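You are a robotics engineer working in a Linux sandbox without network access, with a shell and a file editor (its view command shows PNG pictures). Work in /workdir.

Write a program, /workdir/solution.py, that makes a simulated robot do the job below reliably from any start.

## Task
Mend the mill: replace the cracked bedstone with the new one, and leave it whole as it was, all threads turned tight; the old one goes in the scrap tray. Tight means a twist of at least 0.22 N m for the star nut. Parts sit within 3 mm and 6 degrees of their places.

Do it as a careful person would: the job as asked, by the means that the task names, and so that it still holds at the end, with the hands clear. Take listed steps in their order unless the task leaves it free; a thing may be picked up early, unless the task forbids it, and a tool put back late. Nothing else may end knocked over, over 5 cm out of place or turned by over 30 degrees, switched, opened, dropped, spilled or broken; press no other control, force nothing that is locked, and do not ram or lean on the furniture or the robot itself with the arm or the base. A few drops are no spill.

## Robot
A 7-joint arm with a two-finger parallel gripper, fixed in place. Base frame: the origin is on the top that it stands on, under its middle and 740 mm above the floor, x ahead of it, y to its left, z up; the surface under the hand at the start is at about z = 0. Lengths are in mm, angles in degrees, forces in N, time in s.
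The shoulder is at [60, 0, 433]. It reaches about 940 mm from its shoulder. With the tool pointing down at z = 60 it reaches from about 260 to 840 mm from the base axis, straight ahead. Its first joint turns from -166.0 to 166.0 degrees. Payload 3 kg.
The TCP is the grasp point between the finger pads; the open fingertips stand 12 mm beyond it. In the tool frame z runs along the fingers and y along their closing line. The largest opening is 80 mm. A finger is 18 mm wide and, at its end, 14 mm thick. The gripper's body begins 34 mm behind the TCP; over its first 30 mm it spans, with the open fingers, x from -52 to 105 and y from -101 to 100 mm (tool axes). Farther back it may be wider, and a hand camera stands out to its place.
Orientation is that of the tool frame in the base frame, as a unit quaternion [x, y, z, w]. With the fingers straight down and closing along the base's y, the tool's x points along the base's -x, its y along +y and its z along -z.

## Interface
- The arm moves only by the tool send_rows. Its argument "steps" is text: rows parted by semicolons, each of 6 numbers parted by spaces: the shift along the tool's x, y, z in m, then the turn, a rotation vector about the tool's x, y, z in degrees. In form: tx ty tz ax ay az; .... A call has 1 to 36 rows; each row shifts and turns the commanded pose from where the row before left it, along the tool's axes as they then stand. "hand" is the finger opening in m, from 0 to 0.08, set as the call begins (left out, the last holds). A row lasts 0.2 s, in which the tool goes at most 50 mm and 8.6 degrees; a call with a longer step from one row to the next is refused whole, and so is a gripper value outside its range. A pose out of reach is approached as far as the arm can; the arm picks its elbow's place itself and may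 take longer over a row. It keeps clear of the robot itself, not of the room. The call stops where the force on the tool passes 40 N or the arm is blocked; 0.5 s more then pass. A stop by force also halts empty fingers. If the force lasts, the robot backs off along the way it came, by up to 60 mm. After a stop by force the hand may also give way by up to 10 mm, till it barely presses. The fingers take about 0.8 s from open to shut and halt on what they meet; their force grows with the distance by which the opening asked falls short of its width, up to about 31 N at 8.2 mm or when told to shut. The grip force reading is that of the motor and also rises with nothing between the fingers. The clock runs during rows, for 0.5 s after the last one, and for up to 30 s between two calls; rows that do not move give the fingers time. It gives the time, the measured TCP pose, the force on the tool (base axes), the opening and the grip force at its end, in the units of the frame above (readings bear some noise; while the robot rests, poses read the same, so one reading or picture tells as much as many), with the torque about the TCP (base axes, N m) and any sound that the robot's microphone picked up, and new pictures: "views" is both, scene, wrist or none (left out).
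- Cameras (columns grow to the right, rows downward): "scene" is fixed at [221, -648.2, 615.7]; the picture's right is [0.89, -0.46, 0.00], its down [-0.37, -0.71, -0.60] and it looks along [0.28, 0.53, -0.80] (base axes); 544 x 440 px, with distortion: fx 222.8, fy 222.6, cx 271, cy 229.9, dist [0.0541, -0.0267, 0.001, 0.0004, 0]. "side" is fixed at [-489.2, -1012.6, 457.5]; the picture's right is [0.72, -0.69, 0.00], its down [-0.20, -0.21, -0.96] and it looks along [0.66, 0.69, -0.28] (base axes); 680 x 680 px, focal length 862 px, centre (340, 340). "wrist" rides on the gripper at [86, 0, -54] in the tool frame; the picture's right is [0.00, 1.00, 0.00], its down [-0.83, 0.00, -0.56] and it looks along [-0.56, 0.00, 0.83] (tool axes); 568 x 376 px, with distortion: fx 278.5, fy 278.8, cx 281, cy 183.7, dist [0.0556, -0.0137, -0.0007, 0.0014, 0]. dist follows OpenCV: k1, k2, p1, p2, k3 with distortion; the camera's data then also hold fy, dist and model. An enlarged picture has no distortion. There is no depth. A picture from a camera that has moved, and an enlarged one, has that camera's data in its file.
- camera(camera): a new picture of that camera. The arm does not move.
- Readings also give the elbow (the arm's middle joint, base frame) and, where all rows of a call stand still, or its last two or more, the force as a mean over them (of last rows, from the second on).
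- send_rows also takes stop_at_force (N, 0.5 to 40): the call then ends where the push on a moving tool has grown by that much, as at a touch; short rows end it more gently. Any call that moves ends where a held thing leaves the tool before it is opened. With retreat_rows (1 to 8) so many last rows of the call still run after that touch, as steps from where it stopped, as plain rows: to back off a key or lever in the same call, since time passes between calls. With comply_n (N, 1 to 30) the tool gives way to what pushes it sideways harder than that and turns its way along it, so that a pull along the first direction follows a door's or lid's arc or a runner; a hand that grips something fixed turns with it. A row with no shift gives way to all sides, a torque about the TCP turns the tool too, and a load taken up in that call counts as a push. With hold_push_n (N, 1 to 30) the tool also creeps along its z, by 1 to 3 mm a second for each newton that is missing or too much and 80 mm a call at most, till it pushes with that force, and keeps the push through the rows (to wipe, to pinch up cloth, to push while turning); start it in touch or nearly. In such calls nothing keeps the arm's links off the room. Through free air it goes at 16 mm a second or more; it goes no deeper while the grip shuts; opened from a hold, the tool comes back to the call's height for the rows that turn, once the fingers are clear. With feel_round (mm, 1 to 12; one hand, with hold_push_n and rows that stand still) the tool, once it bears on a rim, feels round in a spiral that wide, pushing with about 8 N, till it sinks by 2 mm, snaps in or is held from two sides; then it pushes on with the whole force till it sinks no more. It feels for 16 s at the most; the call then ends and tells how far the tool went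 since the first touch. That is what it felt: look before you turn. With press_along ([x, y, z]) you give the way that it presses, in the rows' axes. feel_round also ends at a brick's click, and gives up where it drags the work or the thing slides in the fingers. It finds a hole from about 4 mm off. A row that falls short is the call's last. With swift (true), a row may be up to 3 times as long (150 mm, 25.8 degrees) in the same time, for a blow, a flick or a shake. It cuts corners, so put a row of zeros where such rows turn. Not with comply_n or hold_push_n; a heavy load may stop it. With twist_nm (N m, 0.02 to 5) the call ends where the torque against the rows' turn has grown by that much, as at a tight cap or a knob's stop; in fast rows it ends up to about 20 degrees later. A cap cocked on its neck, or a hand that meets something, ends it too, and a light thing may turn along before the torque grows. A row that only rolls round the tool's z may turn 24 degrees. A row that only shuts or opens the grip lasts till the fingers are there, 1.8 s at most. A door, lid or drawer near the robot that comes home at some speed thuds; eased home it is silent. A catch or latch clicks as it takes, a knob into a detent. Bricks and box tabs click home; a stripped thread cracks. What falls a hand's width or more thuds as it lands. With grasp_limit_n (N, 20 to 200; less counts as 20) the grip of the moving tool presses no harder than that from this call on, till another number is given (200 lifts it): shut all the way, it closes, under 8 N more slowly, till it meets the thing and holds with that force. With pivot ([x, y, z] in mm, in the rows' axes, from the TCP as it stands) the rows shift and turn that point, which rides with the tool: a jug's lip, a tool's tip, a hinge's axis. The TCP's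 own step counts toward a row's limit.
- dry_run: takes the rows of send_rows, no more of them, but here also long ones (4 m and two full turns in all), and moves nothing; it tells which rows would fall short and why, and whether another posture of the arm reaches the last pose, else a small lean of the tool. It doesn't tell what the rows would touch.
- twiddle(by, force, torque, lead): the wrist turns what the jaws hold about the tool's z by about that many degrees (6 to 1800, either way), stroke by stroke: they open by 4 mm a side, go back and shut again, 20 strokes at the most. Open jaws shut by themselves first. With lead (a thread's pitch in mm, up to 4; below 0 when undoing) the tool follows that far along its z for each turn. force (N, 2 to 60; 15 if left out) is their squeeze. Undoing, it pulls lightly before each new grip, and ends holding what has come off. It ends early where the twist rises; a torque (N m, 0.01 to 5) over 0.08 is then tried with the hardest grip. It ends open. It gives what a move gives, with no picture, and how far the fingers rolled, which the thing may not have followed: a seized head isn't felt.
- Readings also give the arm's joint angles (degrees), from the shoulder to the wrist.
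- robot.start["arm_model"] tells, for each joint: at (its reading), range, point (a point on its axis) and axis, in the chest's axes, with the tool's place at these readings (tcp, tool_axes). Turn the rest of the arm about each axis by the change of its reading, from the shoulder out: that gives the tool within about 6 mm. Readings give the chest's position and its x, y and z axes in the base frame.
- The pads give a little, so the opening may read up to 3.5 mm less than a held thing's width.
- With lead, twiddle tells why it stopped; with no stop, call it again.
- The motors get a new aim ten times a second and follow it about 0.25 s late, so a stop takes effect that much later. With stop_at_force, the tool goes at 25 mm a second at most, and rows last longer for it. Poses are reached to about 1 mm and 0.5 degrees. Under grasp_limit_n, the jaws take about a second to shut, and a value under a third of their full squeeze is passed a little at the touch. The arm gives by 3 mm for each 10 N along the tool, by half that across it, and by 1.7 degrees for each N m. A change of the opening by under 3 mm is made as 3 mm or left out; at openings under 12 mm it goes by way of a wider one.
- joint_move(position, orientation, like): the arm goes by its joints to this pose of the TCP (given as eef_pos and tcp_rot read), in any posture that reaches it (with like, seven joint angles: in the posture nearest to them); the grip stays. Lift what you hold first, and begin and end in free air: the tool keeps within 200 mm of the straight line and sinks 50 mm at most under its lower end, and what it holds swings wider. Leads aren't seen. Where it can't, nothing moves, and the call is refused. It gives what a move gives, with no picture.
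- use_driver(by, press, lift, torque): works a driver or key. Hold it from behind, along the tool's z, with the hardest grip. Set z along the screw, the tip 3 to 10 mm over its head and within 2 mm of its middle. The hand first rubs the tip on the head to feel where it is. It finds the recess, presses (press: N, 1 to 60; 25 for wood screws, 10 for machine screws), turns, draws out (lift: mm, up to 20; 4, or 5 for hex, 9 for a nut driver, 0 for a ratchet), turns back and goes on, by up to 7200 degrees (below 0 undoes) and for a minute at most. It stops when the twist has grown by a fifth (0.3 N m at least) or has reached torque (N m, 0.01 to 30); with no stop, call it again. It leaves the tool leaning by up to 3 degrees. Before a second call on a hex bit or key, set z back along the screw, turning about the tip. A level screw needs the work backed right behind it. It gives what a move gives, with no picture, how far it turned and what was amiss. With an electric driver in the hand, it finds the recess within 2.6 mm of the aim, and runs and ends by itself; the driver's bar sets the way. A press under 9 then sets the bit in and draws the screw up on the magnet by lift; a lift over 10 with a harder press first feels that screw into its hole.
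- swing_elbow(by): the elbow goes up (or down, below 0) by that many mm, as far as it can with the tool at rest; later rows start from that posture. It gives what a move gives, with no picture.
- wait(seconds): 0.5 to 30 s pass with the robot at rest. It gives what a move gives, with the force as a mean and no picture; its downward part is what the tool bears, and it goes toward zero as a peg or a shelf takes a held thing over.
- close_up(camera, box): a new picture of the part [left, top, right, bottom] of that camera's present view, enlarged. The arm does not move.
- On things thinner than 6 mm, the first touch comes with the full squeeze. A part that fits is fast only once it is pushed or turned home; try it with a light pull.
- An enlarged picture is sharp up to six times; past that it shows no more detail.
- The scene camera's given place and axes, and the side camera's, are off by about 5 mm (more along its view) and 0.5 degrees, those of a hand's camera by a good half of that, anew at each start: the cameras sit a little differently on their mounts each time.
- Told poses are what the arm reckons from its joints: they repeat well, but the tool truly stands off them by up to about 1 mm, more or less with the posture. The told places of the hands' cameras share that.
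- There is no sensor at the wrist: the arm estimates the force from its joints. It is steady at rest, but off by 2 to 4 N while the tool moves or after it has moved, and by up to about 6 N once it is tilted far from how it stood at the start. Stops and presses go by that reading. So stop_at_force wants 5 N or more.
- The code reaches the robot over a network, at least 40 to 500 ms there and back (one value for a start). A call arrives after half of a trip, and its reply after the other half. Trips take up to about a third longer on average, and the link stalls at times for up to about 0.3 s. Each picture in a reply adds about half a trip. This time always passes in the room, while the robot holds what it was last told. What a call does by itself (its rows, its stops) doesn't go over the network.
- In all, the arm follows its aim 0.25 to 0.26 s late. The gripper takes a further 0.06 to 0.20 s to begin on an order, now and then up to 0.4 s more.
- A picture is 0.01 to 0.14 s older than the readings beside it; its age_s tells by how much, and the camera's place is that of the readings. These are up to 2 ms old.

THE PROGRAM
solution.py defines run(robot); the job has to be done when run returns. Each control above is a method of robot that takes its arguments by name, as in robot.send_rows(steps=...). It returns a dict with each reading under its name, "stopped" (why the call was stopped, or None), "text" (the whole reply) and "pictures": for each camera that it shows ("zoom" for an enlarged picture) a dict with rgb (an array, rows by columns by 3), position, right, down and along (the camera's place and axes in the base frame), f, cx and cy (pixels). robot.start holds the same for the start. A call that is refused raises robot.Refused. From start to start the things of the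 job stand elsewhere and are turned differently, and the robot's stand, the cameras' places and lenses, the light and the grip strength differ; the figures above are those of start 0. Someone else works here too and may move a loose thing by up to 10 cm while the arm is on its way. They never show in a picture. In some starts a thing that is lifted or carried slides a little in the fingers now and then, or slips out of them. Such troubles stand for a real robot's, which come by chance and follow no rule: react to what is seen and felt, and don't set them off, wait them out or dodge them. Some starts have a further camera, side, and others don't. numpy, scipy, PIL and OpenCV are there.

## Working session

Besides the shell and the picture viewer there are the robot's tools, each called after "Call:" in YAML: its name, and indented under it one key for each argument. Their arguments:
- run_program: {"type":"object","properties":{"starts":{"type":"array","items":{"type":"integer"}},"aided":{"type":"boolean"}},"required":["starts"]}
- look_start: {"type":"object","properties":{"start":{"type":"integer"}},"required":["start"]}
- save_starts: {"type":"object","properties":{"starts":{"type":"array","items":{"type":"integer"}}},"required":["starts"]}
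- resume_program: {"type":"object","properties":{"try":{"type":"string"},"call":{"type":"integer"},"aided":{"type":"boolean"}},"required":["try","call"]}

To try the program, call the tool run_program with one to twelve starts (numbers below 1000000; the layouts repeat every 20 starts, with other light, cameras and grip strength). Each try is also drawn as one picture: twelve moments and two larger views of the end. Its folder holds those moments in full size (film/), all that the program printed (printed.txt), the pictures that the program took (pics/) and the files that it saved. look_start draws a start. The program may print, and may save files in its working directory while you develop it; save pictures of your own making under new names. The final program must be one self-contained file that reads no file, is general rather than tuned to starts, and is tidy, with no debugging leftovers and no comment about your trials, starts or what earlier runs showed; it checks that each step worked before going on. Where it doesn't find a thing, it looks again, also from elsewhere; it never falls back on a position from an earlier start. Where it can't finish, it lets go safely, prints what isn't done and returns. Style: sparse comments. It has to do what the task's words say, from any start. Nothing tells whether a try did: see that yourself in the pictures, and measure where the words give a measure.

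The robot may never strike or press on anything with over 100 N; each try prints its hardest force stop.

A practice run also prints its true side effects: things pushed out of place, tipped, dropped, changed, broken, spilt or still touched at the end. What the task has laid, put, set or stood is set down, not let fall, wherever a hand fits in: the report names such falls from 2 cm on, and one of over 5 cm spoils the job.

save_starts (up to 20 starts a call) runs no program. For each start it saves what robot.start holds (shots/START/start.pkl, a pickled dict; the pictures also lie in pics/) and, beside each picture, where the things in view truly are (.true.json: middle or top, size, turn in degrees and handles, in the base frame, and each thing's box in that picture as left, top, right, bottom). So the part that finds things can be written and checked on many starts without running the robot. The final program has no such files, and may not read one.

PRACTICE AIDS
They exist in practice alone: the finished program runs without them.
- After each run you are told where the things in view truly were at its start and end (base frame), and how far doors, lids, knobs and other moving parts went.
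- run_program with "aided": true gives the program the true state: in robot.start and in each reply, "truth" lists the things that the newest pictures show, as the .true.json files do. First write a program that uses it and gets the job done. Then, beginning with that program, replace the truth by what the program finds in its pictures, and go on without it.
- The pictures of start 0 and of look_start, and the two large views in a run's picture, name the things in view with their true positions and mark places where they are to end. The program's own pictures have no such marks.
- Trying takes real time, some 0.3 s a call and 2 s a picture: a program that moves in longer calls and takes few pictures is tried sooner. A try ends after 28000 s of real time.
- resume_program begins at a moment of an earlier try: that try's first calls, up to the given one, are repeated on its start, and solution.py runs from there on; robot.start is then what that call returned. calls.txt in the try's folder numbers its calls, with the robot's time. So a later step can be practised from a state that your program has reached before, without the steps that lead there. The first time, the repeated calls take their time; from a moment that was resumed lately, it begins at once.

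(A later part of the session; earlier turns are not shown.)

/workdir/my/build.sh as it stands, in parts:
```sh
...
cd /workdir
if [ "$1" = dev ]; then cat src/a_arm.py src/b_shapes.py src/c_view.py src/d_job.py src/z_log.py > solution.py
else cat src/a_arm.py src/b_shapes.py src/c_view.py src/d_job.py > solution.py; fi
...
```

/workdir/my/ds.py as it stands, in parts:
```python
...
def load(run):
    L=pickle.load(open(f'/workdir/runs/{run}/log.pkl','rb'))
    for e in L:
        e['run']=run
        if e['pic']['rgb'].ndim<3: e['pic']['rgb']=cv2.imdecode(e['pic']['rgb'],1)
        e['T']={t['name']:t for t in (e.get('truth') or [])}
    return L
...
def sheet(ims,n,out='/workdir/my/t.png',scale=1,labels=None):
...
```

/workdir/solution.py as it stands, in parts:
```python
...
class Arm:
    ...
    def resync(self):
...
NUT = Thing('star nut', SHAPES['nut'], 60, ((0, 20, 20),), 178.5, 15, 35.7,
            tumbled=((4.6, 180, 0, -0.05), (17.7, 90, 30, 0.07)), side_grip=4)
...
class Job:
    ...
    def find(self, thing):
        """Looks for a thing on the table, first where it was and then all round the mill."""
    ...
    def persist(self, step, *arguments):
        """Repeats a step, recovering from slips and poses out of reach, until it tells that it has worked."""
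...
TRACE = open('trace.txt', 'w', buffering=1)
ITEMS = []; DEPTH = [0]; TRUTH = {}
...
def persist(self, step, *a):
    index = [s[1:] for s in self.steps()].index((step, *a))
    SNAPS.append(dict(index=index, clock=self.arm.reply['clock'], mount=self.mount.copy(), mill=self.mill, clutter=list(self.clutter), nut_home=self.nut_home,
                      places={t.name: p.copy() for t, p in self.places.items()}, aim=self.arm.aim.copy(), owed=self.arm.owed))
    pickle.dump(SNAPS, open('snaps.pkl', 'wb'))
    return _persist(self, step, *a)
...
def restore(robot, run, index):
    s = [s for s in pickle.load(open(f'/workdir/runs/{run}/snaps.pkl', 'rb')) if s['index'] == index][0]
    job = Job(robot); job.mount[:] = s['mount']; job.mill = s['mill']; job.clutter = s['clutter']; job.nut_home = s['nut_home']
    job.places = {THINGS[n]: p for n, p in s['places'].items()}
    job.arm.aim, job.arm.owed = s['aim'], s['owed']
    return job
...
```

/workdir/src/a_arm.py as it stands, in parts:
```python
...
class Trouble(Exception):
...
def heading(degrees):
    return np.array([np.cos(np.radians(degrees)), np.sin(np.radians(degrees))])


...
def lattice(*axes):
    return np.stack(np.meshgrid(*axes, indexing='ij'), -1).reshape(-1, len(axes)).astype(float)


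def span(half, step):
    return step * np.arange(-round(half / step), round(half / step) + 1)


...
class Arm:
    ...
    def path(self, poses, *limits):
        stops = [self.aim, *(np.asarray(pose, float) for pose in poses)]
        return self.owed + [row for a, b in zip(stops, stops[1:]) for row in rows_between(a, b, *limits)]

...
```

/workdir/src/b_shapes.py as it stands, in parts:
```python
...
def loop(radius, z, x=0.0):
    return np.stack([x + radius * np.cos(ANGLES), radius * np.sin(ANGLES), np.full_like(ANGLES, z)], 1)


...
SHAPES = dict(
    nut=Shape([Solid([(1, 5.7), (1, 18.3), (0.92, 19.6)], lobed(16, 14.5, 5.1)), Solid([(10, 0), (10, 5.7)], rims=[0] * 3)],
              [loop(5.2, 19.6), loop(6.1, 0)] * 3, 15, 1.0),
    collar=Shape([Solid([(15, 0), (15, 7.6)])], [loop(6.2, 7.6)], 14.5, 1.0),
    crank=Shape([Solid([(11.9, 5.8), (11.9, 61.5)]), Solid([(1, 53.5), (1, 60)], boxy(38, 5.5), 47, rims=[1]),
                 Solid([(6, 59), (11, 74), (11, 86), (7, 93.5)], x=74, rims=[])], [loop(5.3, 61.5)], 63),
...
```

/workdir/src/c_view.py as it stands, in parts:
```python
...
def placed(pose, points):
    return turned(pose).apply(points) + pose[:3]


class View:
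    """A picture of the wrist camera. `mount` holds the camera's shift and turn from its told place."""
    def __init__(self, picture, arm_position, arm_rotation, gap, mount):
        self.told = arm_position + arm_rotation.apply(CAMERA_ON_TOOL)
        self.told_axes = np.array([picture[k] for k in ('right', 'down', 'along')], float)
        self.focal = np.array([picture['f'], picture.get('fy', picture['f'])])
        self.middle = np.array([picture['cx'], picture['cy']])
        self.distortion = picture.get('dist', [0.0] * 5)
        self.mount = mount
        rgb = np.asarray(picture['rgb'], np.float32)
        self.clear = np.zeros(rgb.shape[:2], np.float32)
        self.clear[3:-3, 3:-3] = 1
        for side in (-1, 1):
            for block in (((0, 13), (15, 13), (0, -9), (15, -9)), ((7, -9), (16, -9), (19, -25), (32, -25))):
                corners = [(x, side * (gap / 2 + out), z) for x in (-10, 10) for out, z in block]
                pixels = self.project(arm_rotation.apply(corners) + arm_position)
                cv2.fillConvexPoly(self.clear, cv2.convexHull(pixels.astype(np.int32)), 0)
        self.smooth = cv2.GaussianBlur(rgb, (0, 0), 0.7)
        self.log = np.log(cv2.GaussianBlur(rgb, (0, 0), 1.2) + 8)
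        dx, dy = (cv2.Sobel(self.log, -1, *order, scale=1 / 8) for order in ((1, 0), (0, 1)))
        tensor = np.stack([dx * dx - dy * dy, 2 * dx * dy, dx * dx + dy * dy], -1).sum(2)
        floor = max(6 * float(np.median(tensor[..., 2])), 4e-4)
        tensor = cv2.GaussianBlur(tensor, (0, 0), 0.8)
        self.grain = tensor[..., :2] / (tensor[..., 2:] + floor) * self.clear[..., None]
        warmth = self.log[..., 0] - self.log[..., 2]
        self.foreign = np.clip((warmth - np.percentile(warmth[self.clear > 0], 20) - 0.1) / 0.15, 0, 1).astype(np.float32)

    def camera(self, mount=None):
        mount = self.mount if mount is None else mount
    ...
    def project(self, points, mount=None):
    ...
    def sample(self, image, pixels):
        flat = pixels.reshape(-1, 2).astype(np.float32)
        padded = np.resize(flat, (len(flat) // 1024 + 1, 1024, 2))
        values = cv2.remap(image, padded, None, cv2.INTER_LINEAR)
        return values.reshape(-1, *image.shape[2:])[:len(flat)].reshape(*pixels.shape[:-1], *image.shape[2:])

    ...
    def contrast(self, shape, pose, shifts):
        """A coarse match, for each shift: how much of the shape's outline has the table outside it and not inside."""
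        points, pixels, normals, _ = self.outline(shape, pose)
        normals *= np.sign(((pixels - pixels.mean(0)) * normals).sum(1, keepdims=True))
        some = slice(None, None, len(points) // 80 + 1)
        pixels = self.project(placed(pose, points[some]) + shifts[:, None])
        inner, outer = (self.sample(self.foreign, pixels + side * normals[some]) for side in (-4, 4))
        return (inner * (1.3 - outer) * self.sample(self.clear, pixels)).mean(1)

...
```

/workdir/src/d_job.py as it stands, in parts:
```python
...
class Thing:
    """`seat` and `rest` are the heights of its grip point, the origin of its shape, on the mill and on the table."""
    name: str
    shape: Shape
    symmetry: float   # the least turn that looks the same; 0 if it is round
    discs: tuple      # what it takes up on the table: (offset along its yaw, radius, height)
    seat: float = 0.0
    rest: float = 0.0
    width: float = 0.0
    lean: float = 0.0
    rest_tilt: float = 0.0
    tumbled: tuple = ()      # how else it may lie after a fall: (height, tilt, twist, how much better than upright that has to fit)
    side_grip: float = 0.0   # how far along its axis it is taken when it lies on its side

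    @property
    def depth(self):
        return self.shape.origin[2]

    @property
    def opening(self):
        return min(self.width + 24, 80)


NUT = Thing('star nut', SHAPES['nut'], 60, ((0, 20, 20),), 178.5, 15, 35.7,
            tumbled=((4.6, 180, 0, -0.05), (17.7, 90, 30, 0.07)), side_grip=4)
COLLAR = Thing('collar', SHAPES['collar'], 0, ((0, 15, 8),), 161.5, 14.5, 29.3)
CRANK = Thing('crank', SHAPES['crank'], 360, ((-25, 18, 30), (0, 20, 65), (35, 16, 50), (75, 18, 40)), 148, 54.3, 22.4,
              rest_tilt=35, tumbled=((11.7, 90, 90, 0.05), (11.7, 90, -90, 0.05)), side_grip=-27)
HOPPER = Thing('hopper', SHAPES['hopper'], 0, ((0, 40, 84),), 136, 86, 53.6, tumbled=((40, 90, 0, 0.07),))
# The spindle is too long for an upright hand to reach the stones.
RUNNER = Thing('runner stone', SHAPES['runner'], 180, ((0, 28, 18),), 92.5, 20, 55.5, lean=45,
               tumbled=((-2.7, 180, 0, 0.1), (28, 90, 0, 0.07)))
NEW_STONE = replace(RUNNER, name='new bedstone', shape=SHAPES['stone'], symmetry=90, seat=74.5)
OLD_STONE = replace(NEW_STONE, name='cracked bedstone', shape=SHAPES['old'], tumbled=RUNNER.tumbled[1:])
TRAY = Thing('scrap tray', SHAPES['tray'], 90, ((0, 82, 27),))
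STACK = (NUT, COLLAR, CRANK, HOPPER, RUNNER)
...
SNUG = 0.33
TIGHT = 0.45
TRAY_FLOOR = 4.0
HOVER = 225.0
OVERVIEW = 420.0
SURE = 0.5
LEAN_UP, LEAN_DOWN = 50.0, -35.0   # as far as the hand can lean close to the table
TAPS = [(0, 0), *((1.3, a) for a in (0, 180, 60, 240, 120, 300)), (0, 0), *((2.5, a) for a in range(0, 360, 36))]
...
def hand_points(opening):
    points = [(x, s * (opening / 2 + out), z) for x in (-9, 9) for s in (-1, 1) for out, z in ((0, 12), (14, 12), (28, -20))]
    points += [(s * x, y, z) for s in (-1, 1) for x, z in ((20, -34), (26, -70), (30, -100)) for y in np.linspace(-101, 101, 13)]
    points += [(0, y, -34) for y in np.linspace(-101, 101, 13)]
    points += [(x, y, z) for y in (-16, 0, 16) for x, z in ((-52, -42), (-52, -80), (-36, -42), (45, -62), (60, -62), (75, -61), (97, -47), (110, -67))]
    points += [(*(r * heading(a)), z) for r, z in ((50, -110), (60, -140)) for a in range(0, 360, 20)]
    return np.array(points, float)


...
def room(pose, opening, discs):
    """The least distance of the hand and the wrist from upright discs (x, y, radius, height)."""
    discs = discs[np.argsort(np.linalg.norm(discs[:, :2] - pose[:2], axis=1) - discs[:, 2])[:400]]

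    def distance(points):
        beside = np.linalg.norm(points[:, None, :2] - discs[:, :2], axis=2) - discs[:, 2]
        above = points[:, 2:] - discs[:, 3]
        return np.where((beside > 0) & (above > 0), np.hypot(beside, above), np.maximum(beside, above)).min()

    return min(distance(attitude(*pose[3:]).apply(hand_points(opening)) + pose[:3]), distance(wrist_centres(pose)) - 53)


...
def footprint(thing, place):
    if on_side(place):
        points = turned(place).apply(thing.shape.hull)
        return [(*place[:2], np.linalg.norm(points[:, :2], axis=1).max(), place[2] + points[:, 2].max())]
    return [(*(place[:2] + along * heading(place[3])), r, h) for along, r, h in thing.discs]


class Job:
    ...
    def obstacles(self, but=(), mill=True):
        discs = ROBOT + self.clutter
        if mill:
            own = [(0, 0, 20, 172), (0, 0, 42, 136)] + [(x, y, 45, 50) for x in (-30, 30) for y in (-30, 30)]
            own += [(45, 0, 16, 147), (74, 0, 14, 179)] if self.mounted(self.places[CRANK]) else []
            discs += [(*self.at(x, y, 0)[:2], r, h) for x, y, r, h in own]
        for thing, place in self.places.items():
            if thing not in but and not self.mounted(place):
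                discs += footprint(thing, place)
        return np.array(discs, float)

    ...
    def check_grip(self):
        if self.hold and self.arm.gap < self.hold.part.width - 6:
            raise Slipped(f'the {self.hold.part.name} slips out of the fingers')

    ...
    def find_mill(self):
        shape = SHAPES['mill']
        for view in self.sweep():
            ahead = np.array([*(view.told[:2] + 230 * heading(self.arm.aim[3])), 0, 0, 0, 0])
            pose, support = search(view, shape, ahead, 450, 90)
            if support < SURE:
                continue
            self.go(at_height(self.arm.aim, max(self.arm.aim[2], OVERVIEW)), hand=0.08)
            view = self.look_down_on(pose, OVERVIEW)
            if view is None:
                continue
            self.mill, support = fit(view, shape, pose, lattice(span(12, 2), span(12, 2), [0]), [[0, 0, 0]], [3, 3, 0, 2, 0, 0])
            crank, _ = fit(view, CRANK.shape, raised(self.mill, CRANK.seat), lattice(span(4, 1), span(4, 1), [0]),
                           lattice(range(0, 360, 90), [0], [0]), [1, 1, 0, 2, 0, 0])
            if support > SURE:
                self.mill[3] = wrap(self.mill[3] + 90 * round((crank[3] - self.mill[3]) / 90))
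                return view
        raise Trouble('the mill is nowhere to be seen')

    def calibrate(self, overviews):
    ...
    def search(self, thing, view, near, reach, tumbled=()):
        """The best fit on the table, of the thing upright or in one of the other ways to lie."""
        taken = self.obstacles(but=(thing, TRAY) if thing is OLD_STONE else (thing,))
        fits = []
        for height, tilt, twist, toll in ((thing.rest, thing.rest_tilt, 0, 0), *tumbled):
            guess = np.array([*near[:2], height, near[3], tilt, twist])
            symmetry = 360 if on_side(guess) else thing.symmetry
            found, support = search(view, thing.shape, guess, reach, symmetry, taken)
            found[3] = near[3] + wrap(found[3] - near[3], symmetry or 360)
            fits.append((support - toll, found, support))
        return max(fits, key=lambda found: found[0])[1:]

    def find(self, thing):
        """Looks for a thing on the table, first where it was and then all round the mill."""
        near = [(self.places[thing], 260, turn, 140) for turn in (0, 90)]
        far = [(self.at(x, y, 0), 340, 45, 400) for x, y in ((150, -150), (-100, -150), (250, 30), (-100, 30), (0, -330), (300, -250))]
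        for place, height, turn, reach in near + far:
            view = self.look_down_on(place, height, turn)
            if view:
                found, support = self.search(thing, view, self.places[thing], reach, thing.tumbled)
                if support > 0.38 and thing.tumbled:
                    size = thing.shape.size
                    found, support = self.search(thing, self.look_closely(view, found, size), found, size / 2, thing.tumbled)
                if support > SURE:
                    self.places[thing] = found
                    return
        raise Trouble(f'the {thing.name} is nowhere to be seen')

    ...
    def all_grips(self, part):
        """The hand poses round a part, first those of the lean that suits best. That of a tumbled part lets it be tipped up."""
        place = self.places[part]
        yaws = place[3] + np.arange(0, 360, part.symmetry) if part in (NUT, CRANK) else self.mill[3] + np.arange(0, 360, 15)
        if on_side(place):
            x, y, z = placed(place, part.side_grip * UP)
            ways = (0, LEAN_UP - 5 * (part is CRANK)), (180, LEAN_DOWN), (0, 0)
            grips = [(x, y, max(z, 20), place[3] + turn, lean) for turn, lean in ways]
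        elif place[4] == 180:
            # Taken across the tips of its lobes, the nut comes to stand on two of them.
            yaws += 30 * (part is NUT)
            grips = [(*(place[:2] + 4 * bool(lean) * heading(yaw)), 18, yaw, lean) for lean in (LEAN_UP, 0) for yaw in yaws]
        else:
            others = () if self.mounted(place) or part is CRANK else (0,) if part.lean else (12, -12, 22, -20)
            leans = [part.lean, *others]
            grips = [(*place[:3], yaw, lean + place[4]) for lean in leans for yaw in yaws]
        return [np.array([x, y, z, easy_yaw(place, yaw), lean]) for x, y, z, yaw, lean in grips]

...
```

View /workdir/runs/037_start213/film.png

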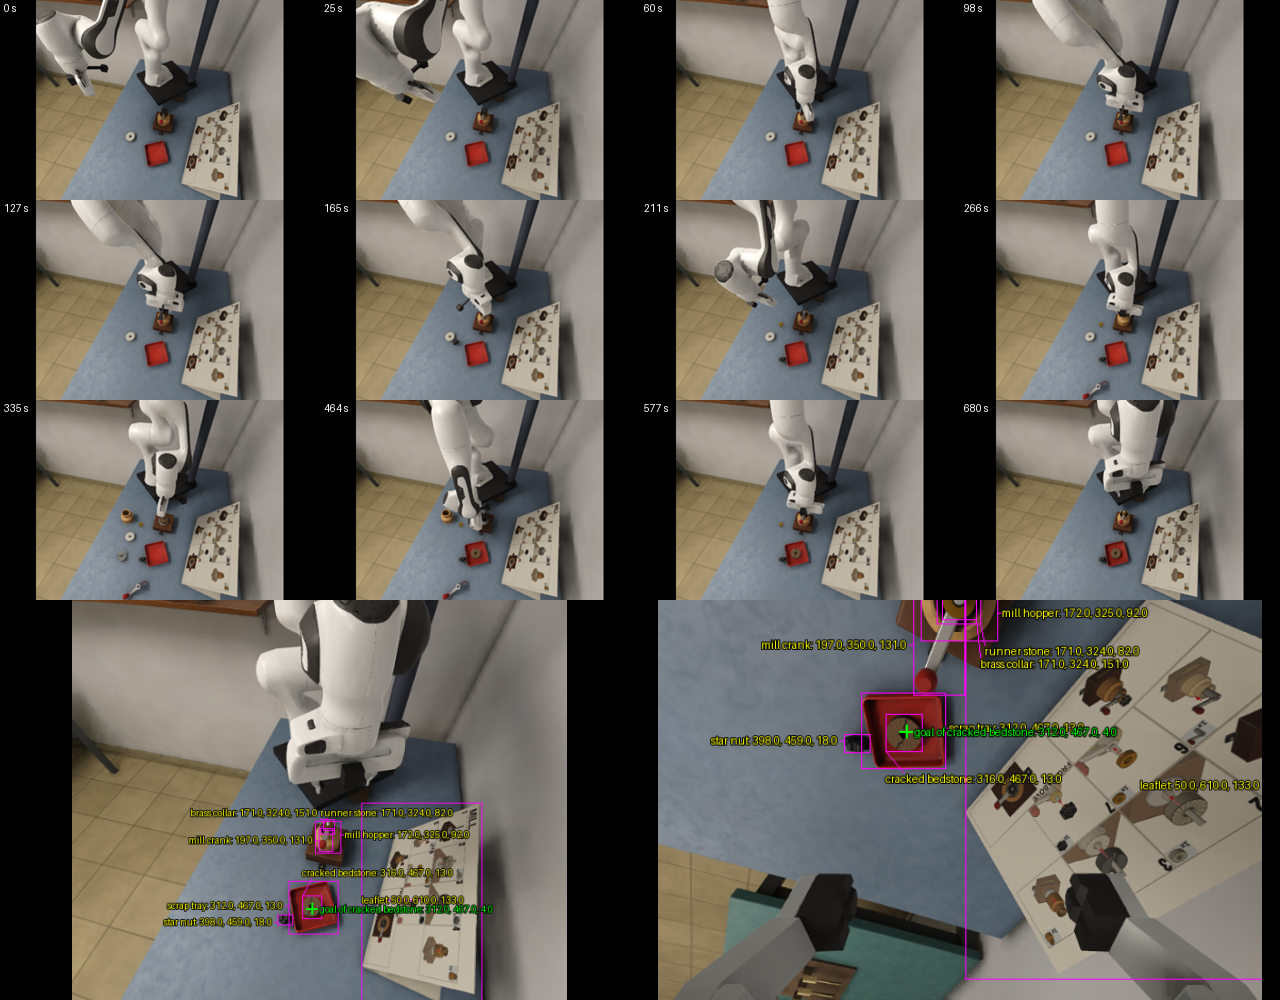

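```bash
cd /workdir && ls runs/037_start213/pics | tr '\n' ' '; cat src/z_log.py; cat my/ds.py | head -50
```

```text
000_scene.json 000_scene.png 000_side.json 000_side.png 000_wrist.json 000_wrist.png 001_wrist.json 001_wrist.png 006_wrist.json 006_wrist.png 011_wrist.json 011_wrist.png 015_wrist.json 015_wrist.png 018_wrist.json 018_wrist.png 022_wrist.json 022_wrist.png 025_wrist.json 025_wrist.png 027_wrist.json 027_wrist.png 030_wrist.json 030_wrist.png 033_wrist.json 033_wrist.png 103_wrist.json 103_wrist.png 104_zoom.json 104_zoom.png 107_wrist.json 107_wrist.png 125_wrist.json 125_wrist.png 128_wrist.json 128_wrist.png 143_wrist.json 143_wrist.png 151_wrist.json 151_wrist.png 153_wrist.json 153_wrist.png 166_wrist.json 166_wrist.png 174_wrist.json 174_wrist.png 176_wrist.json 176_wrist.png 191_wrist.json 191_wrist.png 198_wrist.json 198_wrist.png 201_wrist.json 201_wrist.png 215_wrist.json 215_wrist.png 222_wrist.json 222_wrist.png 223_wrist.json 223_wrist.png 230_wrist.json 230_wrist.png 235_wrist.json 235_wrist.png 242_wrist.json 242_wrist.png 253_wrist.json 253_wrist.png 259_wrist.json 259_wrist.png 265_wrist.json 265_wrist.png 271_wrist.json 271_wrist.png 281_wrist.json 281_wrist.png 287_wrist.json 287_wrist.png 292_wrist.json 292_wrist.png 299_wrist.json 299_wrist.png 309_wrist.json 309_wrist.png 316_wrist.json 316_wrist.png 321_wrist.json 321_wrist.png 328_wrist.json 328_wrist.png 346_wrist.json 346_wrist.png 356_wrist.json 356_wrist.png 362_wrist.json 362_wrist.png 367_wrist.json 367_wrist.png 373_wrist.json 373_wrist.png 384_wrist.json 384_wrist.png 

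import pickle, builtins, traceback, sys
TRACE = open('trace.txt', 'w', buffering=1)
ITEMS = []; DEPTH = [0]; TRUTH = {}
def say(*a): builtins.print('  ' * DEPTH[0] + ' '.join(map(str, a)), file=TRACE)
def short(v):
    if isinstance(v, Thing): return v.name
    if isinstance(v, Hold): return f'Hold({short(v.offset)},{v.lean:.1f},{v.twist:.1f})'
    if isinstance(v, Shape): return [k for k, s in SHAPES.items() if s is v][0]
    if isinstance(v, np.ndarray): return str(np.round(v, 1).tolist()).replace(' ', '') if v.size < 8 else '..'
    if isinstance(v, (tuple, list)): return '(' + ','.join(short(x) for x in v[:7]) + ')'
    if isinstance(v, (float, np.floating)): return f'{v:.2f}'
    return str(v)[:30] if isinstance(v, (str, int, bool, np.bool_, type(None))) else '.'
def traced(cls, name):
    f = getattr(cls, name)
    def g(self, *a, **k):
        say('>', name, *map(short, a)); DEPTH[0] += 1
        try: r = f(self, *a, **k)
        except Exception as e: DEPTH[0] -= 1; say('<!', name, repr(e)); raise
        DEPTH[0] -= 1
        extra = short(self.hold) if name in ('grasp', 'update_hold') else short(self.places.get(a[0])) if name in ('confirm', 'find', 'locate') else short(self.mill) + short(self.mount) if name in ('survey', 'find_mill') else ''
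        say('<', name, short(r), extra)
        return r
    setattr(cls, name, g)
for n in 'find_mill calibrate survey find confirm see_on_spindle locate see_in_hand update_hold reachable approach grasp lift_off pick set_down park scrap put_in_tray pass_tip slide_home put_on stand_up recover unscrew screw_on tighten twist_at take_off refit let_go'.split():
    traced(Job, n)
_move, _twiddle, _look, _fit, _search, _elbow, _run = Arm.move, Arm.twiddle, Job.look, fit, search, Arm.lift_elbow, run
def swing(arm):
    root, _, left = forearm(arm.aim)
    return round(float(np.degrees(np.arccos(min(1, abs(unit(np.cross(unit(root - SHOULDER), arm.reply['elbow'] - SHOULDER)) @ left))))))
def note(arm, what):
    r = arm.reply; snd = [l for l in r['text'].split('\n') if 'heard' in l]
    say(f"{r['clock']:.0f}s {what}", short(arm.aim), 'e', short(arm.position - arm.aim[:3]), 'F', short(np.array(r['wrist_force'])), 'Tz', r['wrist_torque'][2], 'gap', r['finger_gap'], 'sw', swing(arm), (r['stopped'] or '')[:60], *snd)
def move(self, *p, **k):
    r = _move(self, *p, **k); note(self, ','.join(k) or 'move'); return r
def twiddle(self, **k):
    r = _twiddle(self, **k); note(self, 'twiddle ' + str(self.reply.get('fingers rolled'))); return r
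def look(self):
    try: return _look(self)
    finally:
        r = self.arm.reply
        if 'wrist' in r.get('pictures', {}):
            p = dict(r['pictures']['wrist']); p['rgb'] = cv2.imencode('.png', np.asarray(p['rgb']))[1]
            TRUTH.clear(); TRUTH.update({t['name']: t for t in r.get('truth') or []})
            ITEMS.append(dict(tag=sys._getframe(1).f_code.co_name, cam='wrist', pic=p, eef=r['eef_pos'], rot=r['tcp_rot'], gap=r['finger_gap'], clock=r['clock'], truth=r.get('truth'), mount=self.mount.copy(), fits=[]))
            say('PIC', len(ITEMS) - 1)
_closely = Job.look_closely
class Spy:
    def __init__(self, robot): self.robot = robot
    def __getattr__(self, n): return getattr(self.robot, n)
    def close_up(self, **k):
        self.last = self.robot.close_up(**k); return self.last
def closely(self, *a):
    robot = self.robot; self.robot = spy = Spy(robot)
    try: return _closely(self, *a)
    finally:
        self.robot = robot; p = dict(spy.last['pictures']['zoom']); p['rgb'] = cv2.imencode('.png', np.asarray(p['rgb']))[1]
        ITEMS.append({**ITEMS[-1], 'tag': 'zoom', 'pic': p, 'fits': []}); say('PIC', len(ITEMS) - 1, 'zoom')
Job.look_closely = closely
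TN = dict(nut=('star nut', 5), collar=('brass collar', 10.5), crank=('mill crank', 0), hopper=('mill hopper', 44), runner=('runner stone', 11), stone=('new bedstone', 11), old=('cracked bedstone', 11), tray=('scrap tray', 0), mill=('mill hopper', 0))
def tell(what, shape, r):
    k = short(shape); t = TRUTH.get(TN[k][0]); err = ''
    if t:
        c = placed(r[0], [37, 0, -16] if k == 'crank' else [0, 0, -TN[k][1]])
        err = f"ERR {short(c - np.array(t.get('centre') or t['top']))} yaw {wrap(r[0][3] + r[0][5] - t['yaw'], 60 if k == 'nut' else 90):.1f} true tilt {t.get('tilt')}"
    say(what, k, short(r[0]), f'support {r[1]:.2f}', err)
    ITEMS and ITEMS[-1]['fits'].append((k, r[0].copy(), r[1]))
QUIET = [0]
def fit(view, shape, *a):
    r = _fit(view, shape, *a)
    QUIET[0] or tell('FIT', shape, r); return r
def search(view, shape, *a):
    QUIET[0] = 1; r = _search(view, shape, *a); QUIET[0] = 0
    tell('SEARCH', shape, r); return r
Arm.move, Arm.twiddle, Job.look = move, twiddle, look
THINGS = {t.name: t for t in (*STACK, OLD_STONE, NEW_STONE, TRAY)}
SNAPS = []; _persist = Job.persist
def persist(self, step, *a):
    index = [s[1:] for s in self.steps()].index((step, *a))
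    SNAPS.append(dict(index=index, clock=self.arm.reply['clock'], mount=self.mount.copy(), mill=self.mill, clutter=list(self.clutter), nut_home=self.nut_home,
                      places={t.name: p.copy() for t, p in self.places.items()}, aim=self.arm.aim.copy(), owed=self.arm.owed))
    pickle.dump(SNAPS, open('snaps.pkl', 'wb'))
    return _persist(self, step, *a)
Job.persist = persist
def restore(robot, run, index):
    s = [s for s in pickle.load(open(f'/workdir/runs/{run}/snaps.pkl', 'rb')) if s['index'] == index][0]
    job = Job(robot); job.mount[:] = s['mount']; job.mill = s['mill']; job.clutter = s['clutter']; job.nut_home = s['nut_home']
    job.places = {THINGS[n]: p for n, p in s['places'].items()}
    job.arm.aim, job.arm.owed = s['aim'], s['owed']
    return job
def run(robot):
    try: _run(robot)
    except Exception: traceback.print_exc(file=TRACE); raise
    finally: pickle.dump(ITEMS, open('log.pkl', 'wb'))
import pickle,glob,cv2,numpy as np
def load(run):
    L=pickle.load(open(f'/workdir/runs/{run}/log.pkl','rb'))
    for e in L:
        e['run']=run
        if e['pic']['rgb'].ndim<3: e['pic']['rgb']=cv2.imdecode(e['pic']['rgb'],1)
        e['T']={t['name']:t for t in (e.get('truth') or [])}
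    return L
RUNS=['013_start12']+[f'015_start{s}' for s in (0,3,5,8,11,13,14,17)]
def sheet(ims,n,out='/workdir/my/t.png',scale=1,labels=None):
    P=[]
    for k,i in enumerate(ims):
        i=cv2.resize(np.ascontiguousarray(i[...,::-1]),None,fx=scale,fy=scale,interpolation=cv2.INTER_AREA if scale<1 else cv2.INTER_CUBIC)
        if labels: cv2.putText(i,str(labels[k]),(3,12),0,.42,(0,255,255),1)
        P.append(i)
    h=max(p.shape[0] for p in P); w=max(p.shape[1] for p in P)
    P=[cv2.copyMakeBorder(p,0,h-p.shape[0],0,w-p.shape[1],0) for p in P]
    while len(P)%n: P.append(P[0]*0)
    cv2.imwrite(out,np.vstack([np.hstack(P[k:k+n]) for k in range(0,len(P),n)]))
```

```bash
cd /workdir && python -c "
import sys; sys.path.insert(0,'my')
from ds import *
L=load('037_start213')
sheet([L[10]['pic']['rgb'],L[11]['pic']['rgb']],2)
"; grep -h "< find " runs/0[2-3]*/trace.txt | wc -l
```

```text
35
```

View /workdir/my/t.png

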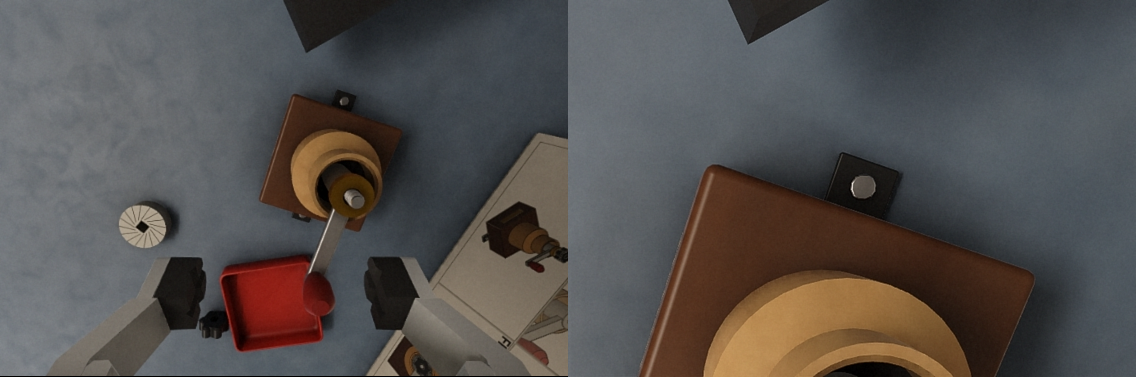

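```bash
cd /workdir && cat > my/t31.py <<'EOF'
import glob,re,pickle,numpy as np,os
n=0
for d in sorted(glob.glob('runs/0*')):
    k=int(d[5:8])
    if k not in (19,22,23,36,37) and k<38: continue
    if not os.path.exists(d+'/trace.txt'): continue
    L=open(d+'/trace.txt').read().split('\n')
    mill=[re.search(r'\[([^\]]*)\]',l).group(1) for l in L if '< survey' in l or '< find_mill' in l]
    if not mill: continue
    m=np.array(eval(mill[-1]))
    for i,l in enumerate(L):
        if l.startswith('> recover'):
            prev=[x for x in L[:i] if re.match(r'\s*\d+s ',x)][-1]
            p=np.array(eval(re.search(r'\[[^\]]*\]',prev).group(0)))
            what=re.search(r"the (.*) slips",L[i-1]); 
            res=[x for x in L[i:] if x.strip().startswith(('< locate','<! locate'))][:1]
            q=re.search(r'\[[^\]]*\]',res[0]) if res else None
            q=np.array(eval(q.group(0))) if q else None
            print(d[5:],L[i-1].split()[1],what and what.group(1),'hand d=%.0f z=%.0f'%(np.hypot(*(p[:2]-m[:2])),p[2]), 'lost' if q is None else 'found d=%.0f z=%.0f tilt %.0f moved %.0f'%(np.hypot(*(q[:2]-m[:2])),q[2],q[4],np.hypot(*(q[:2]-p[:2]))))
EOF
python my/t31.py
```

```text
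036_start200 refit crank hand d=386 z=206 found d=386 z=54 tilt 35 moved 1
036_start201 refit hopper hand d=137 z=280 found d=135 z=86 tilt 0 moved 7
036_start203 refit hopper hand d=79 z=281 lost
036_start204 refit runner stone hand d=283 z=80 found d=280 z=20 tilt 0 moved 4
036_start209 refit collar hand d=236 z=68 found d=237 z=14 tilt 0 moved 2
036_start210 take_off collar hand d=130 z=225 found d=121 z=14 tilt 0 moved 9
036_start210 refit hopper hand d=139 z=222 found d=152 z=86 tilt 0 moved 31
037_start210 take_off crank hand d=1 z=159 found d=0 z=148 tilt 0 moved 1
037_start210 take_off hopper hand d=1 z=214 found d=0 z=136 tilt 0 moved 1
037_start213 take_off star nut hand d=49 z=226 found d=79 z=18 tilt 90 moved 114
037_start213 take_off collar hand d=225 z=225 found d=153 z=14 tilt 0 moved 73
037_start217 take_off hopper hand d=1 z=200 found d=0 z=136 tilt 0 moved 1
037_start221 take_off collar hand d=0 z=173 found d=0 z=162 tilt 0 moved 0
037_start221 take_off runner stone hand d=1 z=197 found d=0 z=92 tilt 0 moved 1
037_start221 refit star nut hand d=220 z=173 found d=351 z=5 tilt 180 moved 147
037_start221 refit star nut hand d=353 z=78 found d=348 z=5 tilt 180 moved 5
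```

```bash
cd /workdir && cat > my/t32.py <<'EOF'
import glob,re,numpy as np,os
for d in sorted(glob.glob('runs/0*')):
    if int(d[5:8])<26 or not os.path.exists(d+'/trace.txt'): continue
    L=open(d+'/trace.txt').read().split('\n')
    for i,l in enumerate(L):
        if l.strip().startswith('< find '):
            j=i-1; S=[]
            while not L[j].strip().startswith('PIC'): S.append(L[j].strip()); j-=1
            S=S[::-1]; got=l.split()[-1]
            k=i
            while not L[k].strip().startswith('> find '): k-=1
            npic=sum('PIC' in x and 'zoom' not in x for x in L[k:i])
            print(d[5:],S[0].split()[1],'tilt',eval(got)[4],'views',npic,'zoom' in L[j],[re.search(r'support (\S+)',s).group(1) for s in S])
EOF
python my/t32.py
python - <<'EOF'
import sys; sys.path.insert(0,'/workdir/my')
from ds import *
exec(''.join(open(f'/workdir/src/{f}').read() for f in ('a_arm.py','b_shapes.py','c_view.py','d_job.py')))
L=load('037_start213'); s=pickle.load(open('/workdir/runs/037_start213/snaps.pkl','rb'))[1]
def back(e,px,z):
    v=View(e['pic'],np.array(e['eef']),Rotation.from_quat(e['rot']),e['gap'],e['mount'])
    r=least_squares(lambda q:v.project(placed(s['mill'],[q[0],q[1],z])[None])[0]-px,[0,0]); return r.x.round(1)
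for px in ((841-568,153),(901-568,168),(828-568,199),(888-568,218),(863-568,187)): print(back(L[11],px,5))
for px in ((302,217),(293,215),(310,222)): print(back(L[10],px,5))
EOF
```

```text
031_start139 stone tilt 180.0 views 1 True ['0.58', '0.96', '0.39']
031_start139 stone tilt 0.0 views 1 True ['0.94', '0.93', '0.45']
033_start139 runner tilt 180.0 views 1 True ['0.68', '0.92', '0.33']
033_start139 runner tilt 0.0 views 1 True ['0.88', '0.83', '0.36']
033_start139 hopper tilt 90.0 views 1 True ['0.13', '0.76']
033_start139 hopper tilt 0.0 views 1 True ['0.93', '0.25']
033_start139 crank tilt 90.0 views 1 True ['0.34', '0.33', '0.60']
035_start139 nut tilt 180.0 views 1 True ['0.61', '0.69', '0.29']
035_start139 nut tilt 0.0 views 1 True ['0.78', '0.60', '0.24']
036_start200 crank tilt 35.0 views 1 True ['0.72', '0.28', '0.28']
036_start201 hopper tilt 0.0 views 1 True ['0.86', '0.19']
036_start204 runner tilt 0.0 views 1 True ['0.91', '0.89', '0.33']
036_start209 collar tilt 0.0 views 1 False ['0.94']
036_start210 collar tilt 0.0 views 1 False ['0.92']
036_start210 hopper tilt 0.0 views 1 True ['0.90', '0.18']
037_start206 stone tilt 0.0 views 1 True ['0.94', '0.92', '0.36']
037_start212 stone tilt 0.0 views 1 True ['0.93', '0.92', '0.42']
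037_start213 nut tilt 90.0 views 1 True ['0.19', '0.20', '0.51']
037_start213 collar tilt 0.0 views 1 False ['0.92']
037_start215 runner tilt 0.0 views 1 True ['0.71', '0.73', '0.32']
037_start221 nut tilt 180.0 views 1 True ['0.59', '0.68', '0.35']
037_start221 nut tilt 180.0 views 1 True ['0.64', '0.73', '0.31']
037_start221 nut tilt 0.0 views 1 True ['0.76', '0.47', '0.35']
[-80.8 -11.7]
[-82.8  11.9]
[-63.6 -10.5]
[-64.1  14. ]
[-71.8   0.7]
[76.4  0.7]
[ 77.4 -11. ]
[79.7 12.7]
```

```bash
cd /workdir
python - <<'EOF'
import sys; sys.path.insert(0,'/workdir/my')
from ds import *
exec(''.join(open(f'/workdir/src/{f}').read() for f in ('a_arm.py','b_shapes.py','c_view.py','d_job.py')))
for run in sorted(glob.glob('/workdir/runs/03[67]_*')):
    run=run.split('/')[-1]
    L=load(run); S=pickle.load(open(f'/workdir/runs/{run}/snaps.pkl','rb'))
    s=[s for s in S if s['index']==7]
    if not s: continue
    s=s[0]; e=[e for e in L if e['clock']<=s['clock']][-1]
    v=View(e['pic'],np.array(e['eef']),Rotation.from_quat(e['rot']),e['gap'],e['mount'])
    red=v.log[...,0]-v.log[...,1]
    tray=s['places']['scrap tray']; old=s['places']['cracked bedstone']
    f=lambda P:np.percentile(v.sample(red,v.project(P)),[5,50,95]).round(2)
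    e2=[e for e in L if e['clock']<=S[3]['clock']][-1]; v2=View(e2['pic'],np.array(e2['eef']),Rotation.from_quat(e2['rot']),e2['gap'],e2['mount'])
    g=lambda P:np.percentile(v2.sample(v2.log[...,0]-v2.log[...,1],v2.project(P)),[5,50,95]).round(2)
    p,sup=search(v,SHAPES['old'],old+[15,10,-4,0,0,0],140,90)
    print(run[4:],'floor',f(placed(tray,loop(42,4))),'old',f(placed(old,loop(18,-2))),'collar',g(placed(S[3]['places']['collar'],loop(10,-7))),'search err %.0f %.2f'%(np.hypot(*(p-old)[:2]),sup))
EOF
```

```text
start200 floor [1.   1.07 1.14] old [0.24 0.27 0.29] collar [0.31 0.32 0.34] search err 168 0.82
start201 floor [0.84 0.92 1.08] old [0.25 0.29 0.31] collar [-0.    0.08  0.19] search err 56 0.27
start202 floor [1.17 1.22 1.27] old [0.22 0.24 0.25] collar [-0. -0.  0.] search err 51 0.25
start203 floor [0.75 0.84 0.95] old [0.19 0.21 0.23] collar [-0.03  0.05  0.15] search err 59 0.28
start204 floor [0.81 0.89 1.06] old [0.22 0.25 0.26] collar [-0.    0.    0.06] search err 56 0.25
start205 floor [0.87 0.96 1.19] old [0.25 0.27 0.29] collar [-0.  0.  0.] search err 55 0.24
start206 floor [0.72 0.8  0.95] old [0.19 0.22 0.23] collar [0.27 0.28 0.3 ] search err 55 0.25
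start207 floor [0.84 0.92 1.11] old [0.24 0.27 0.29] collar [0.01 0.03 0.14] search err 56 0.27
start208 floor [0.77 0.9  0.98] old [0.21 0.24 0.25] collar [-0.   0.   0.1] search err 56 0.26
start209 floor [1.22 1.25 1.29] old [0.23 0.26 0.27] collar [0.01 0.04 0.16] search err 55 0.24
start210 floor [0.78 0.87 1.02] old [0.21 0.23 0.25] collar [0.29 0.3  0.31] search err 56 0.27
start211 floor [1.03 1.1  1.18] old [0.2  0.23 0.24] collar [-0.02  0.05  0.17] search err 57 0.23
start206 floor [0.75 0.83 0.91] old [0.19 0.22 0.24] collar [0.27 0.28 0.29] search err 58 0.25
start210 floor [0.79 0.87 0.97] old [0.21 0.24 0.26] collar [-0.03 -0.02  0.09] search err 56 0.27
start212 floor [0.87 0.95 1.07] old [0.24 0.26 0.27] collar [0.29 0.3  0.32] search err 56 0.28
start213 floor [1.13 1.19 1.26] old [0.27 0.3  0.31] collar [0.39 0.4  0.41] search err 55 0.31
start214 floor [1.01 1.12 1.17] old [0.17 0.19 0.19] collar [0.14 0.18 0.21] search err 53 0.25
start215 floor [0.86 0.92 0.99] old [0.25 0.28 0.29] collar [-0.    0.    0.12] search err 55 0.25
start216 floor [0.77 0.84 1.04] old [0.26 0.29 0.31] collar [0.32 0.33 0.34] search err 55 0.28
start217 floor [1.04 1.12 1.25] old [0.24 0.26 0.28] collar [0.04 0.04 0.14] search err 138 0.88
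start218 floor [0.8  0.87 1.05] old [0.23 0.25 0.26] collar [-0.01 -0.   -0.  ] search err 55 0.27
start219 floor [0.76 0.84 1.15] old [0.21 0.23 0.24] collar [-0. -0.  0.] search err 56 0.25
start221 floor [0.76 0.86 1.04] old [0.22 0.24 0.25] collar [-0.    0.    0.12] search err 60 0.29
start223 floor [0.77 0.84 0.94] old [0.19 0.21 0.22] collar [-0.    0.    0.11] search err 55 0.27
```

```bash
cd /workdir && python - <<'EOF'
import re
def sub(f,a,b,n=1):
    s=open(f).read(); assert s.count(a)>=1,(f,a); assert n==0 or s.count(a)==n,(a,s.count(a)); open(f,'w').write(s.replace(a,b))
c='src/c_view.py'; d='src/d_job.py'
sub(c,"""        self.foreign = np.clip((warmth - np.percentile(warmth[self.clear > 0], 20) - 0.1) / 0.15, 0, 1).astype(np.float32)
""","""        self.foreign = np.clip((warmth - np.percentile(warmth[self.clear > 0], 20) - 0.1) / 0.15, 0, 1).astype(np.float32)
        self.red = np.clip((self.log[..., 0] - self.log[..., 1] - 0.52) / 0.15, 0, 1)
""")
sub(c,'''how much of the shape's outline has the table outside it and not inside."""''','''how much of the shape's outline has the table, or the red tray, only outside it."""''')
sub(c,"""        inner, outer = (self.sample(self.foreign, pixels + side * normals[some]) for side in (-4, 4))
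""","""        foreign = self.foreign if shape.size > 110 else self.foreign * (1 - self.red)
        inner, outer = (self.sample(foreign, pixels + side * normals[some]) for side in (-4, 4))
""")
sub(d,"(offset along its yaw, radius, height)","(x, y, radius, height)")
sub(d,"60, ((0, 20, 20),), 178.5","60, ((0, 0, 20, 20),), 178.5")
sub(d,"0, ((0, 15, 8),), 161.5","0, ((0, 0, 15, 8),), 161.5")
sub(d,"((-25, 18, 30), (0, 20, 65), (35, 16, 50), (75, 18, 40))","((-25, 0, 18, 30), (0, 0, 20, 65), (35, 0, 16, 50), (75, 0, 18, 40))")
sub(d,"((0, 40, 84),)","((0, 0, 40, 84),)")
sub(d,"((0, 28, 18),)","((0, 0, 28, 18),)")
sub(d,"TRAY = Thing('scrap tray', SHAPES['tray'], 90, ((0, 82, 27),))","""TRAY_FLOOR = 4.0
TRAY_WALLS = [(x, y, 6, 27) for x, y in lattice(span(56, 8), span(56, 8)) if 56 in (abs(x), abs(y))]
TRAY = Thing('scrap tray', SHAPES['tray'], 90, ((0, 0, 50, TRAY_FLOOR), *TRAY_WALLS))""")
sub(d,"TIGHT = 0.45\nTRAY_FLOOR = 4.0\n","TIGHT = 0.45\n")
sub(d,"    return [(*(place[:2] + along * heading(place[3])), r, h) for along, r, h in thing.discs]",
      "    return [(*(place[:2] + x * heading(place[3]) + y * heading(place[3] + 90)), r, h) for x, y, r, h in thing.discs]")
sub(d,"own = [(0, 0, 20, 172), (0, 0, 42, 136)] + [","own = [(0, 0, 20, 172), (0, 0, 42, 136), (-70, 0, 16, 9), (70, 0, 16, 9)] + [")
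sub(d,"""        taken = self.obstacles(but=(thing, TRAY) if thing is OLD_STONE else (thing,))
""","""        taken = [disc for disc in self.obstacles(but=(thing,)) if disc[3] != TRAY_FLOOR]
""")
sub(d,"""        for place, height, turn, reach in near + far:
""","""        best = SURE, None
        for place, height, turn, reach in near + far:
""")
sub(d,"""                if support > SURE:
                    self.places[thing] = found
                    return
        raise Trouble(f'the {thing.name} is nowhere to be seen')
""","""                best = max(best, (support, found), key=lambda sighting: sighting[0])
                if support > BEYOND_DOUBT:
                    break
        if best[1] is None:
            raise Trouble(f'the {thing.name} is nowhere to be seen')
        self.places[thing] = best[1]
""")
sub(d,"SURE = 0.5\n","SURE, BEYOND_DOUBT = 0.5, 0.58\n")
EOF
python - <<'EOF'
import sys; sys.path.insert(0,'/workdir/my')
from ds import *
exec(''.join(open(f'/workdir/src/{f}').read() for f in ('a_arm.py','b_shapes.py','c_view.py','d_job.py')))
print({k:round(s.size) for k,s in SHAPES.items()})
out=[]
for run in sorted(glob.glob('/workdir/runs/03[67]_*')):
    run=run.split('/')[-1]
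    L=load(run); S=pickle.load(open(f'/workdir/runs/{run}/snaps.pkl','rb'))
    s=[s for s in S if s['index']==7]
    if not s: continue
    s=s[0]; e=[e for e in L if e['clock']<=s['clock']][-1]
    v=View(e['pic'],np.array(e['eef']),Rotation.from_quat(e['rot']),e['gap'],e['mount'])
    old=s['places']['cracked bedstone']
    j=Job.__new__(Job); j.mill=s['mill']; j.clutter=s['clutter']; T={t.name:t for t in (*STACK,OLD_STONE,NEW_STONE,TRAY)}; j.places={T[n]:p for n,p in s['places'].items()}
    p,sup=j.search(OLD_STONE,v,old+[15,10,-4,0,0,0],140,OLD_STONE.tumbled)
    out.append('%.0f/%.2f'%(np.hypot(*(p-old)[:2]),sup))
print(*out)
EOF
```

```text
{'nut': 39, 'collar': 30, 'crank': 97, 'hopper': 80, 'runner': 56, 'stone': 56, 'old': 56, 'tray': 120, 'mill': 119}
1/0.90 1/0.86 1/0.90 1/0.82 1/0.87 1/0.89 1/0.84 1/0.85 1/0.87 1/0.94 1/0.85 1/0.92 1/0.85 1/0.86 1/0.89 1/0.91 1/0.94 1/0.86 1/0.84 0/0.92 1/0.87 1/0.87 1/0.87 1/0.89
```

```bash
cd /workdir && python - <<'EOF'
def sub(f,a,b,n=1):
    s=open(f).read(); assert s.count(a)==n,(a,s.count(a)); open(f,'w').write(s.replace(a,b))
d='src/d_job.py'
sub(d,"for out, z in ((0, 12), (14, 12), (28, -20))]","for out, z in ((0, 12), (14, 12), (21, -4), (28, -20))]")
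sub(d,"((-52, -42), (-52, -80), (-36, -42),","((-52, -42), (-52, -57), (-52, -80), (-36, -42),")
sub(d,"""            grips = [(x, y, max(z, 20), place[3] + turn, lean) for turn, lean in ways]
""","""            grips = [(x, y, max(z, 20), place[3] + turn, lean) for turn, lean in ways]
            # A flat part that has rolled up to something can still be taken by its faces.
            x, y, z = placed(place, part.shape.hull.mean(0))
            grips += [(x, y, z, place[3] + turn, -2) for turn in (90, -90) if part not in (CRANK, HOPPER)]
""")
sub(d,"        if self.hold and self.arm.gap < self.hold.part.width - 6:","        if self.hold and self.arm.gap < (10 if self.hold.tumbled else self.hold.part.width - 6):")
EOF
cat my/exp3.py; cat my/build.sh; sed -n 98,104p runs/037_start213/calls.txt | cut -c1-150
```

```text
def flip(job, part):
    h, t, _ = part.tumbled[0]
    job.places[part][[2, 4]] = h, t
    job.confirm = lambda *a: True
    job.pick(part); del job.confirm
    try: job.stand_up()
    except Slipped: job.recover()
    except OutOfReach:
        job.shunned.append(job.chosen); job.arm.unwind()
def run(robot):
    job = restore(robot, '034_start139', 11); arm = job.arm; arm.resync(); job.places[COLLAR] = raised(job.mill, COLLAR.seat); job.places[NUT][[0,1,3]] = 528.5, -27.5, 21
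    try:
        for part in (NUT,):
            if part is NUT: flip(job, part)
            print(part.name, job.places[part].round(1), TRUTH.get(part.name))
            job.persist(job.refit, part)
    except Exception: traceback.print_exc(file=TRACE); print('FAILED')
    finally:
        pickle.dump(ITEMS, open('log.pkl', 'wb'))
#!/bin/sh
cd /workdir
if [ "$1" = dev ]; then cat src/a_arm.py src/b_shapes.py src/c_view.py src/d_job.py src/z_log.py > solution.py
else cat src/a_arm.py src/b_shapes.py src/c_view.py src/d_job.py > solution.py; fi
python -m py_compile solution.py && wc -l solution.py; python -m pyflakes solution.py 2>/dev/null | head
98 209.0 s send_rows
99 210.4 s swing_elbow
100 211.5 s send_rows
101 214.0 s send_rows
102 215.1 s send_rows
103 216.2 s dry_run
104 217.5 s send_rows
```

```bash
cd /workdir && cat > my/exp4.py <<'EOF'

def run(robot):
    job = restore(robot, '037_start213', 2); arm = job.arm; arm.resync()
    job.places[NUT] = np.array([215.9, 304.7, 15, 186, 0, 0])
    try:
        job.find(NUT)
        print(job.places[NUT].round(1), TRUTH.get('star nut'))
        job.persist(job.refit, NUT)
    except Exception: traceback.print_exc(file=TRACE); print('FAILED')
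    finally:
        pickle.dump(ITEMS, open('log.pkl', 'wb'))
EOF
my/build.sh dev && cat my/exp4.py >> solution.py
```

```text
1399 solution.py
```

Call:
resume_program:
  try: "037_start213"
  call: 81
  aided: true

```text
start 213: the program ran to its end; ended at 353 s after 71 calls; force stops 0; side effects: none; picture: runs/038_start213/film.png
truly, at the start (base frame, mm): new bedstone middle [401.0, 296.0, 9.0], turned -160.0 degrees; mill hopper middle [171.0, 324.0, 92.0], turned 45.0 degrees; mill crank middle [197.0, 350.0, 132.0], turned 45.0 degrees; brass collar middle [171.0, 324.0, 150.0], turned 45.0 degrees; star nut middle [171.0, 324.0, 164.0], turned 45.0 degrees; scrap tray top [313.0, 467.0, 4.0], turned -108.0 degrees
truly, at the end (base frame, mm): new bedstone middle [404.0, 295.0, 9.0], turned -159.0 degrees; runner stone middle [171.0, 324.0, 82.0], turned 45.0 degrees; mill hopper middle [171.0, 324.0, 92.0], turned 45.0 degrees; mill crank middle [197.0, 350.0, 131.0], turned 45.0 degrees; brass collar middle [172.0, 324.0, 151.0], turned 45.0 degrees; star nut middle [398.0, 459.0, 18.0], turned 150.0 degrees; scrap tray top [313.0, 467.0, 4.0], turned -108.0 degrees; leaflet middle [50.0, 610.0, 133.0], turned 37.0 degrees
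[251.8 407.7  17.7 315.2  90.   30. ] {'name': 'star nut', 'centre': [398.0, 459.0, 18.0], 'size': [40.0, 36.0, 20.0], 'yaw': 150.0, 'tilt': 90, 'foot_top_z': [-8.0, 44.0]}
FAILED
```

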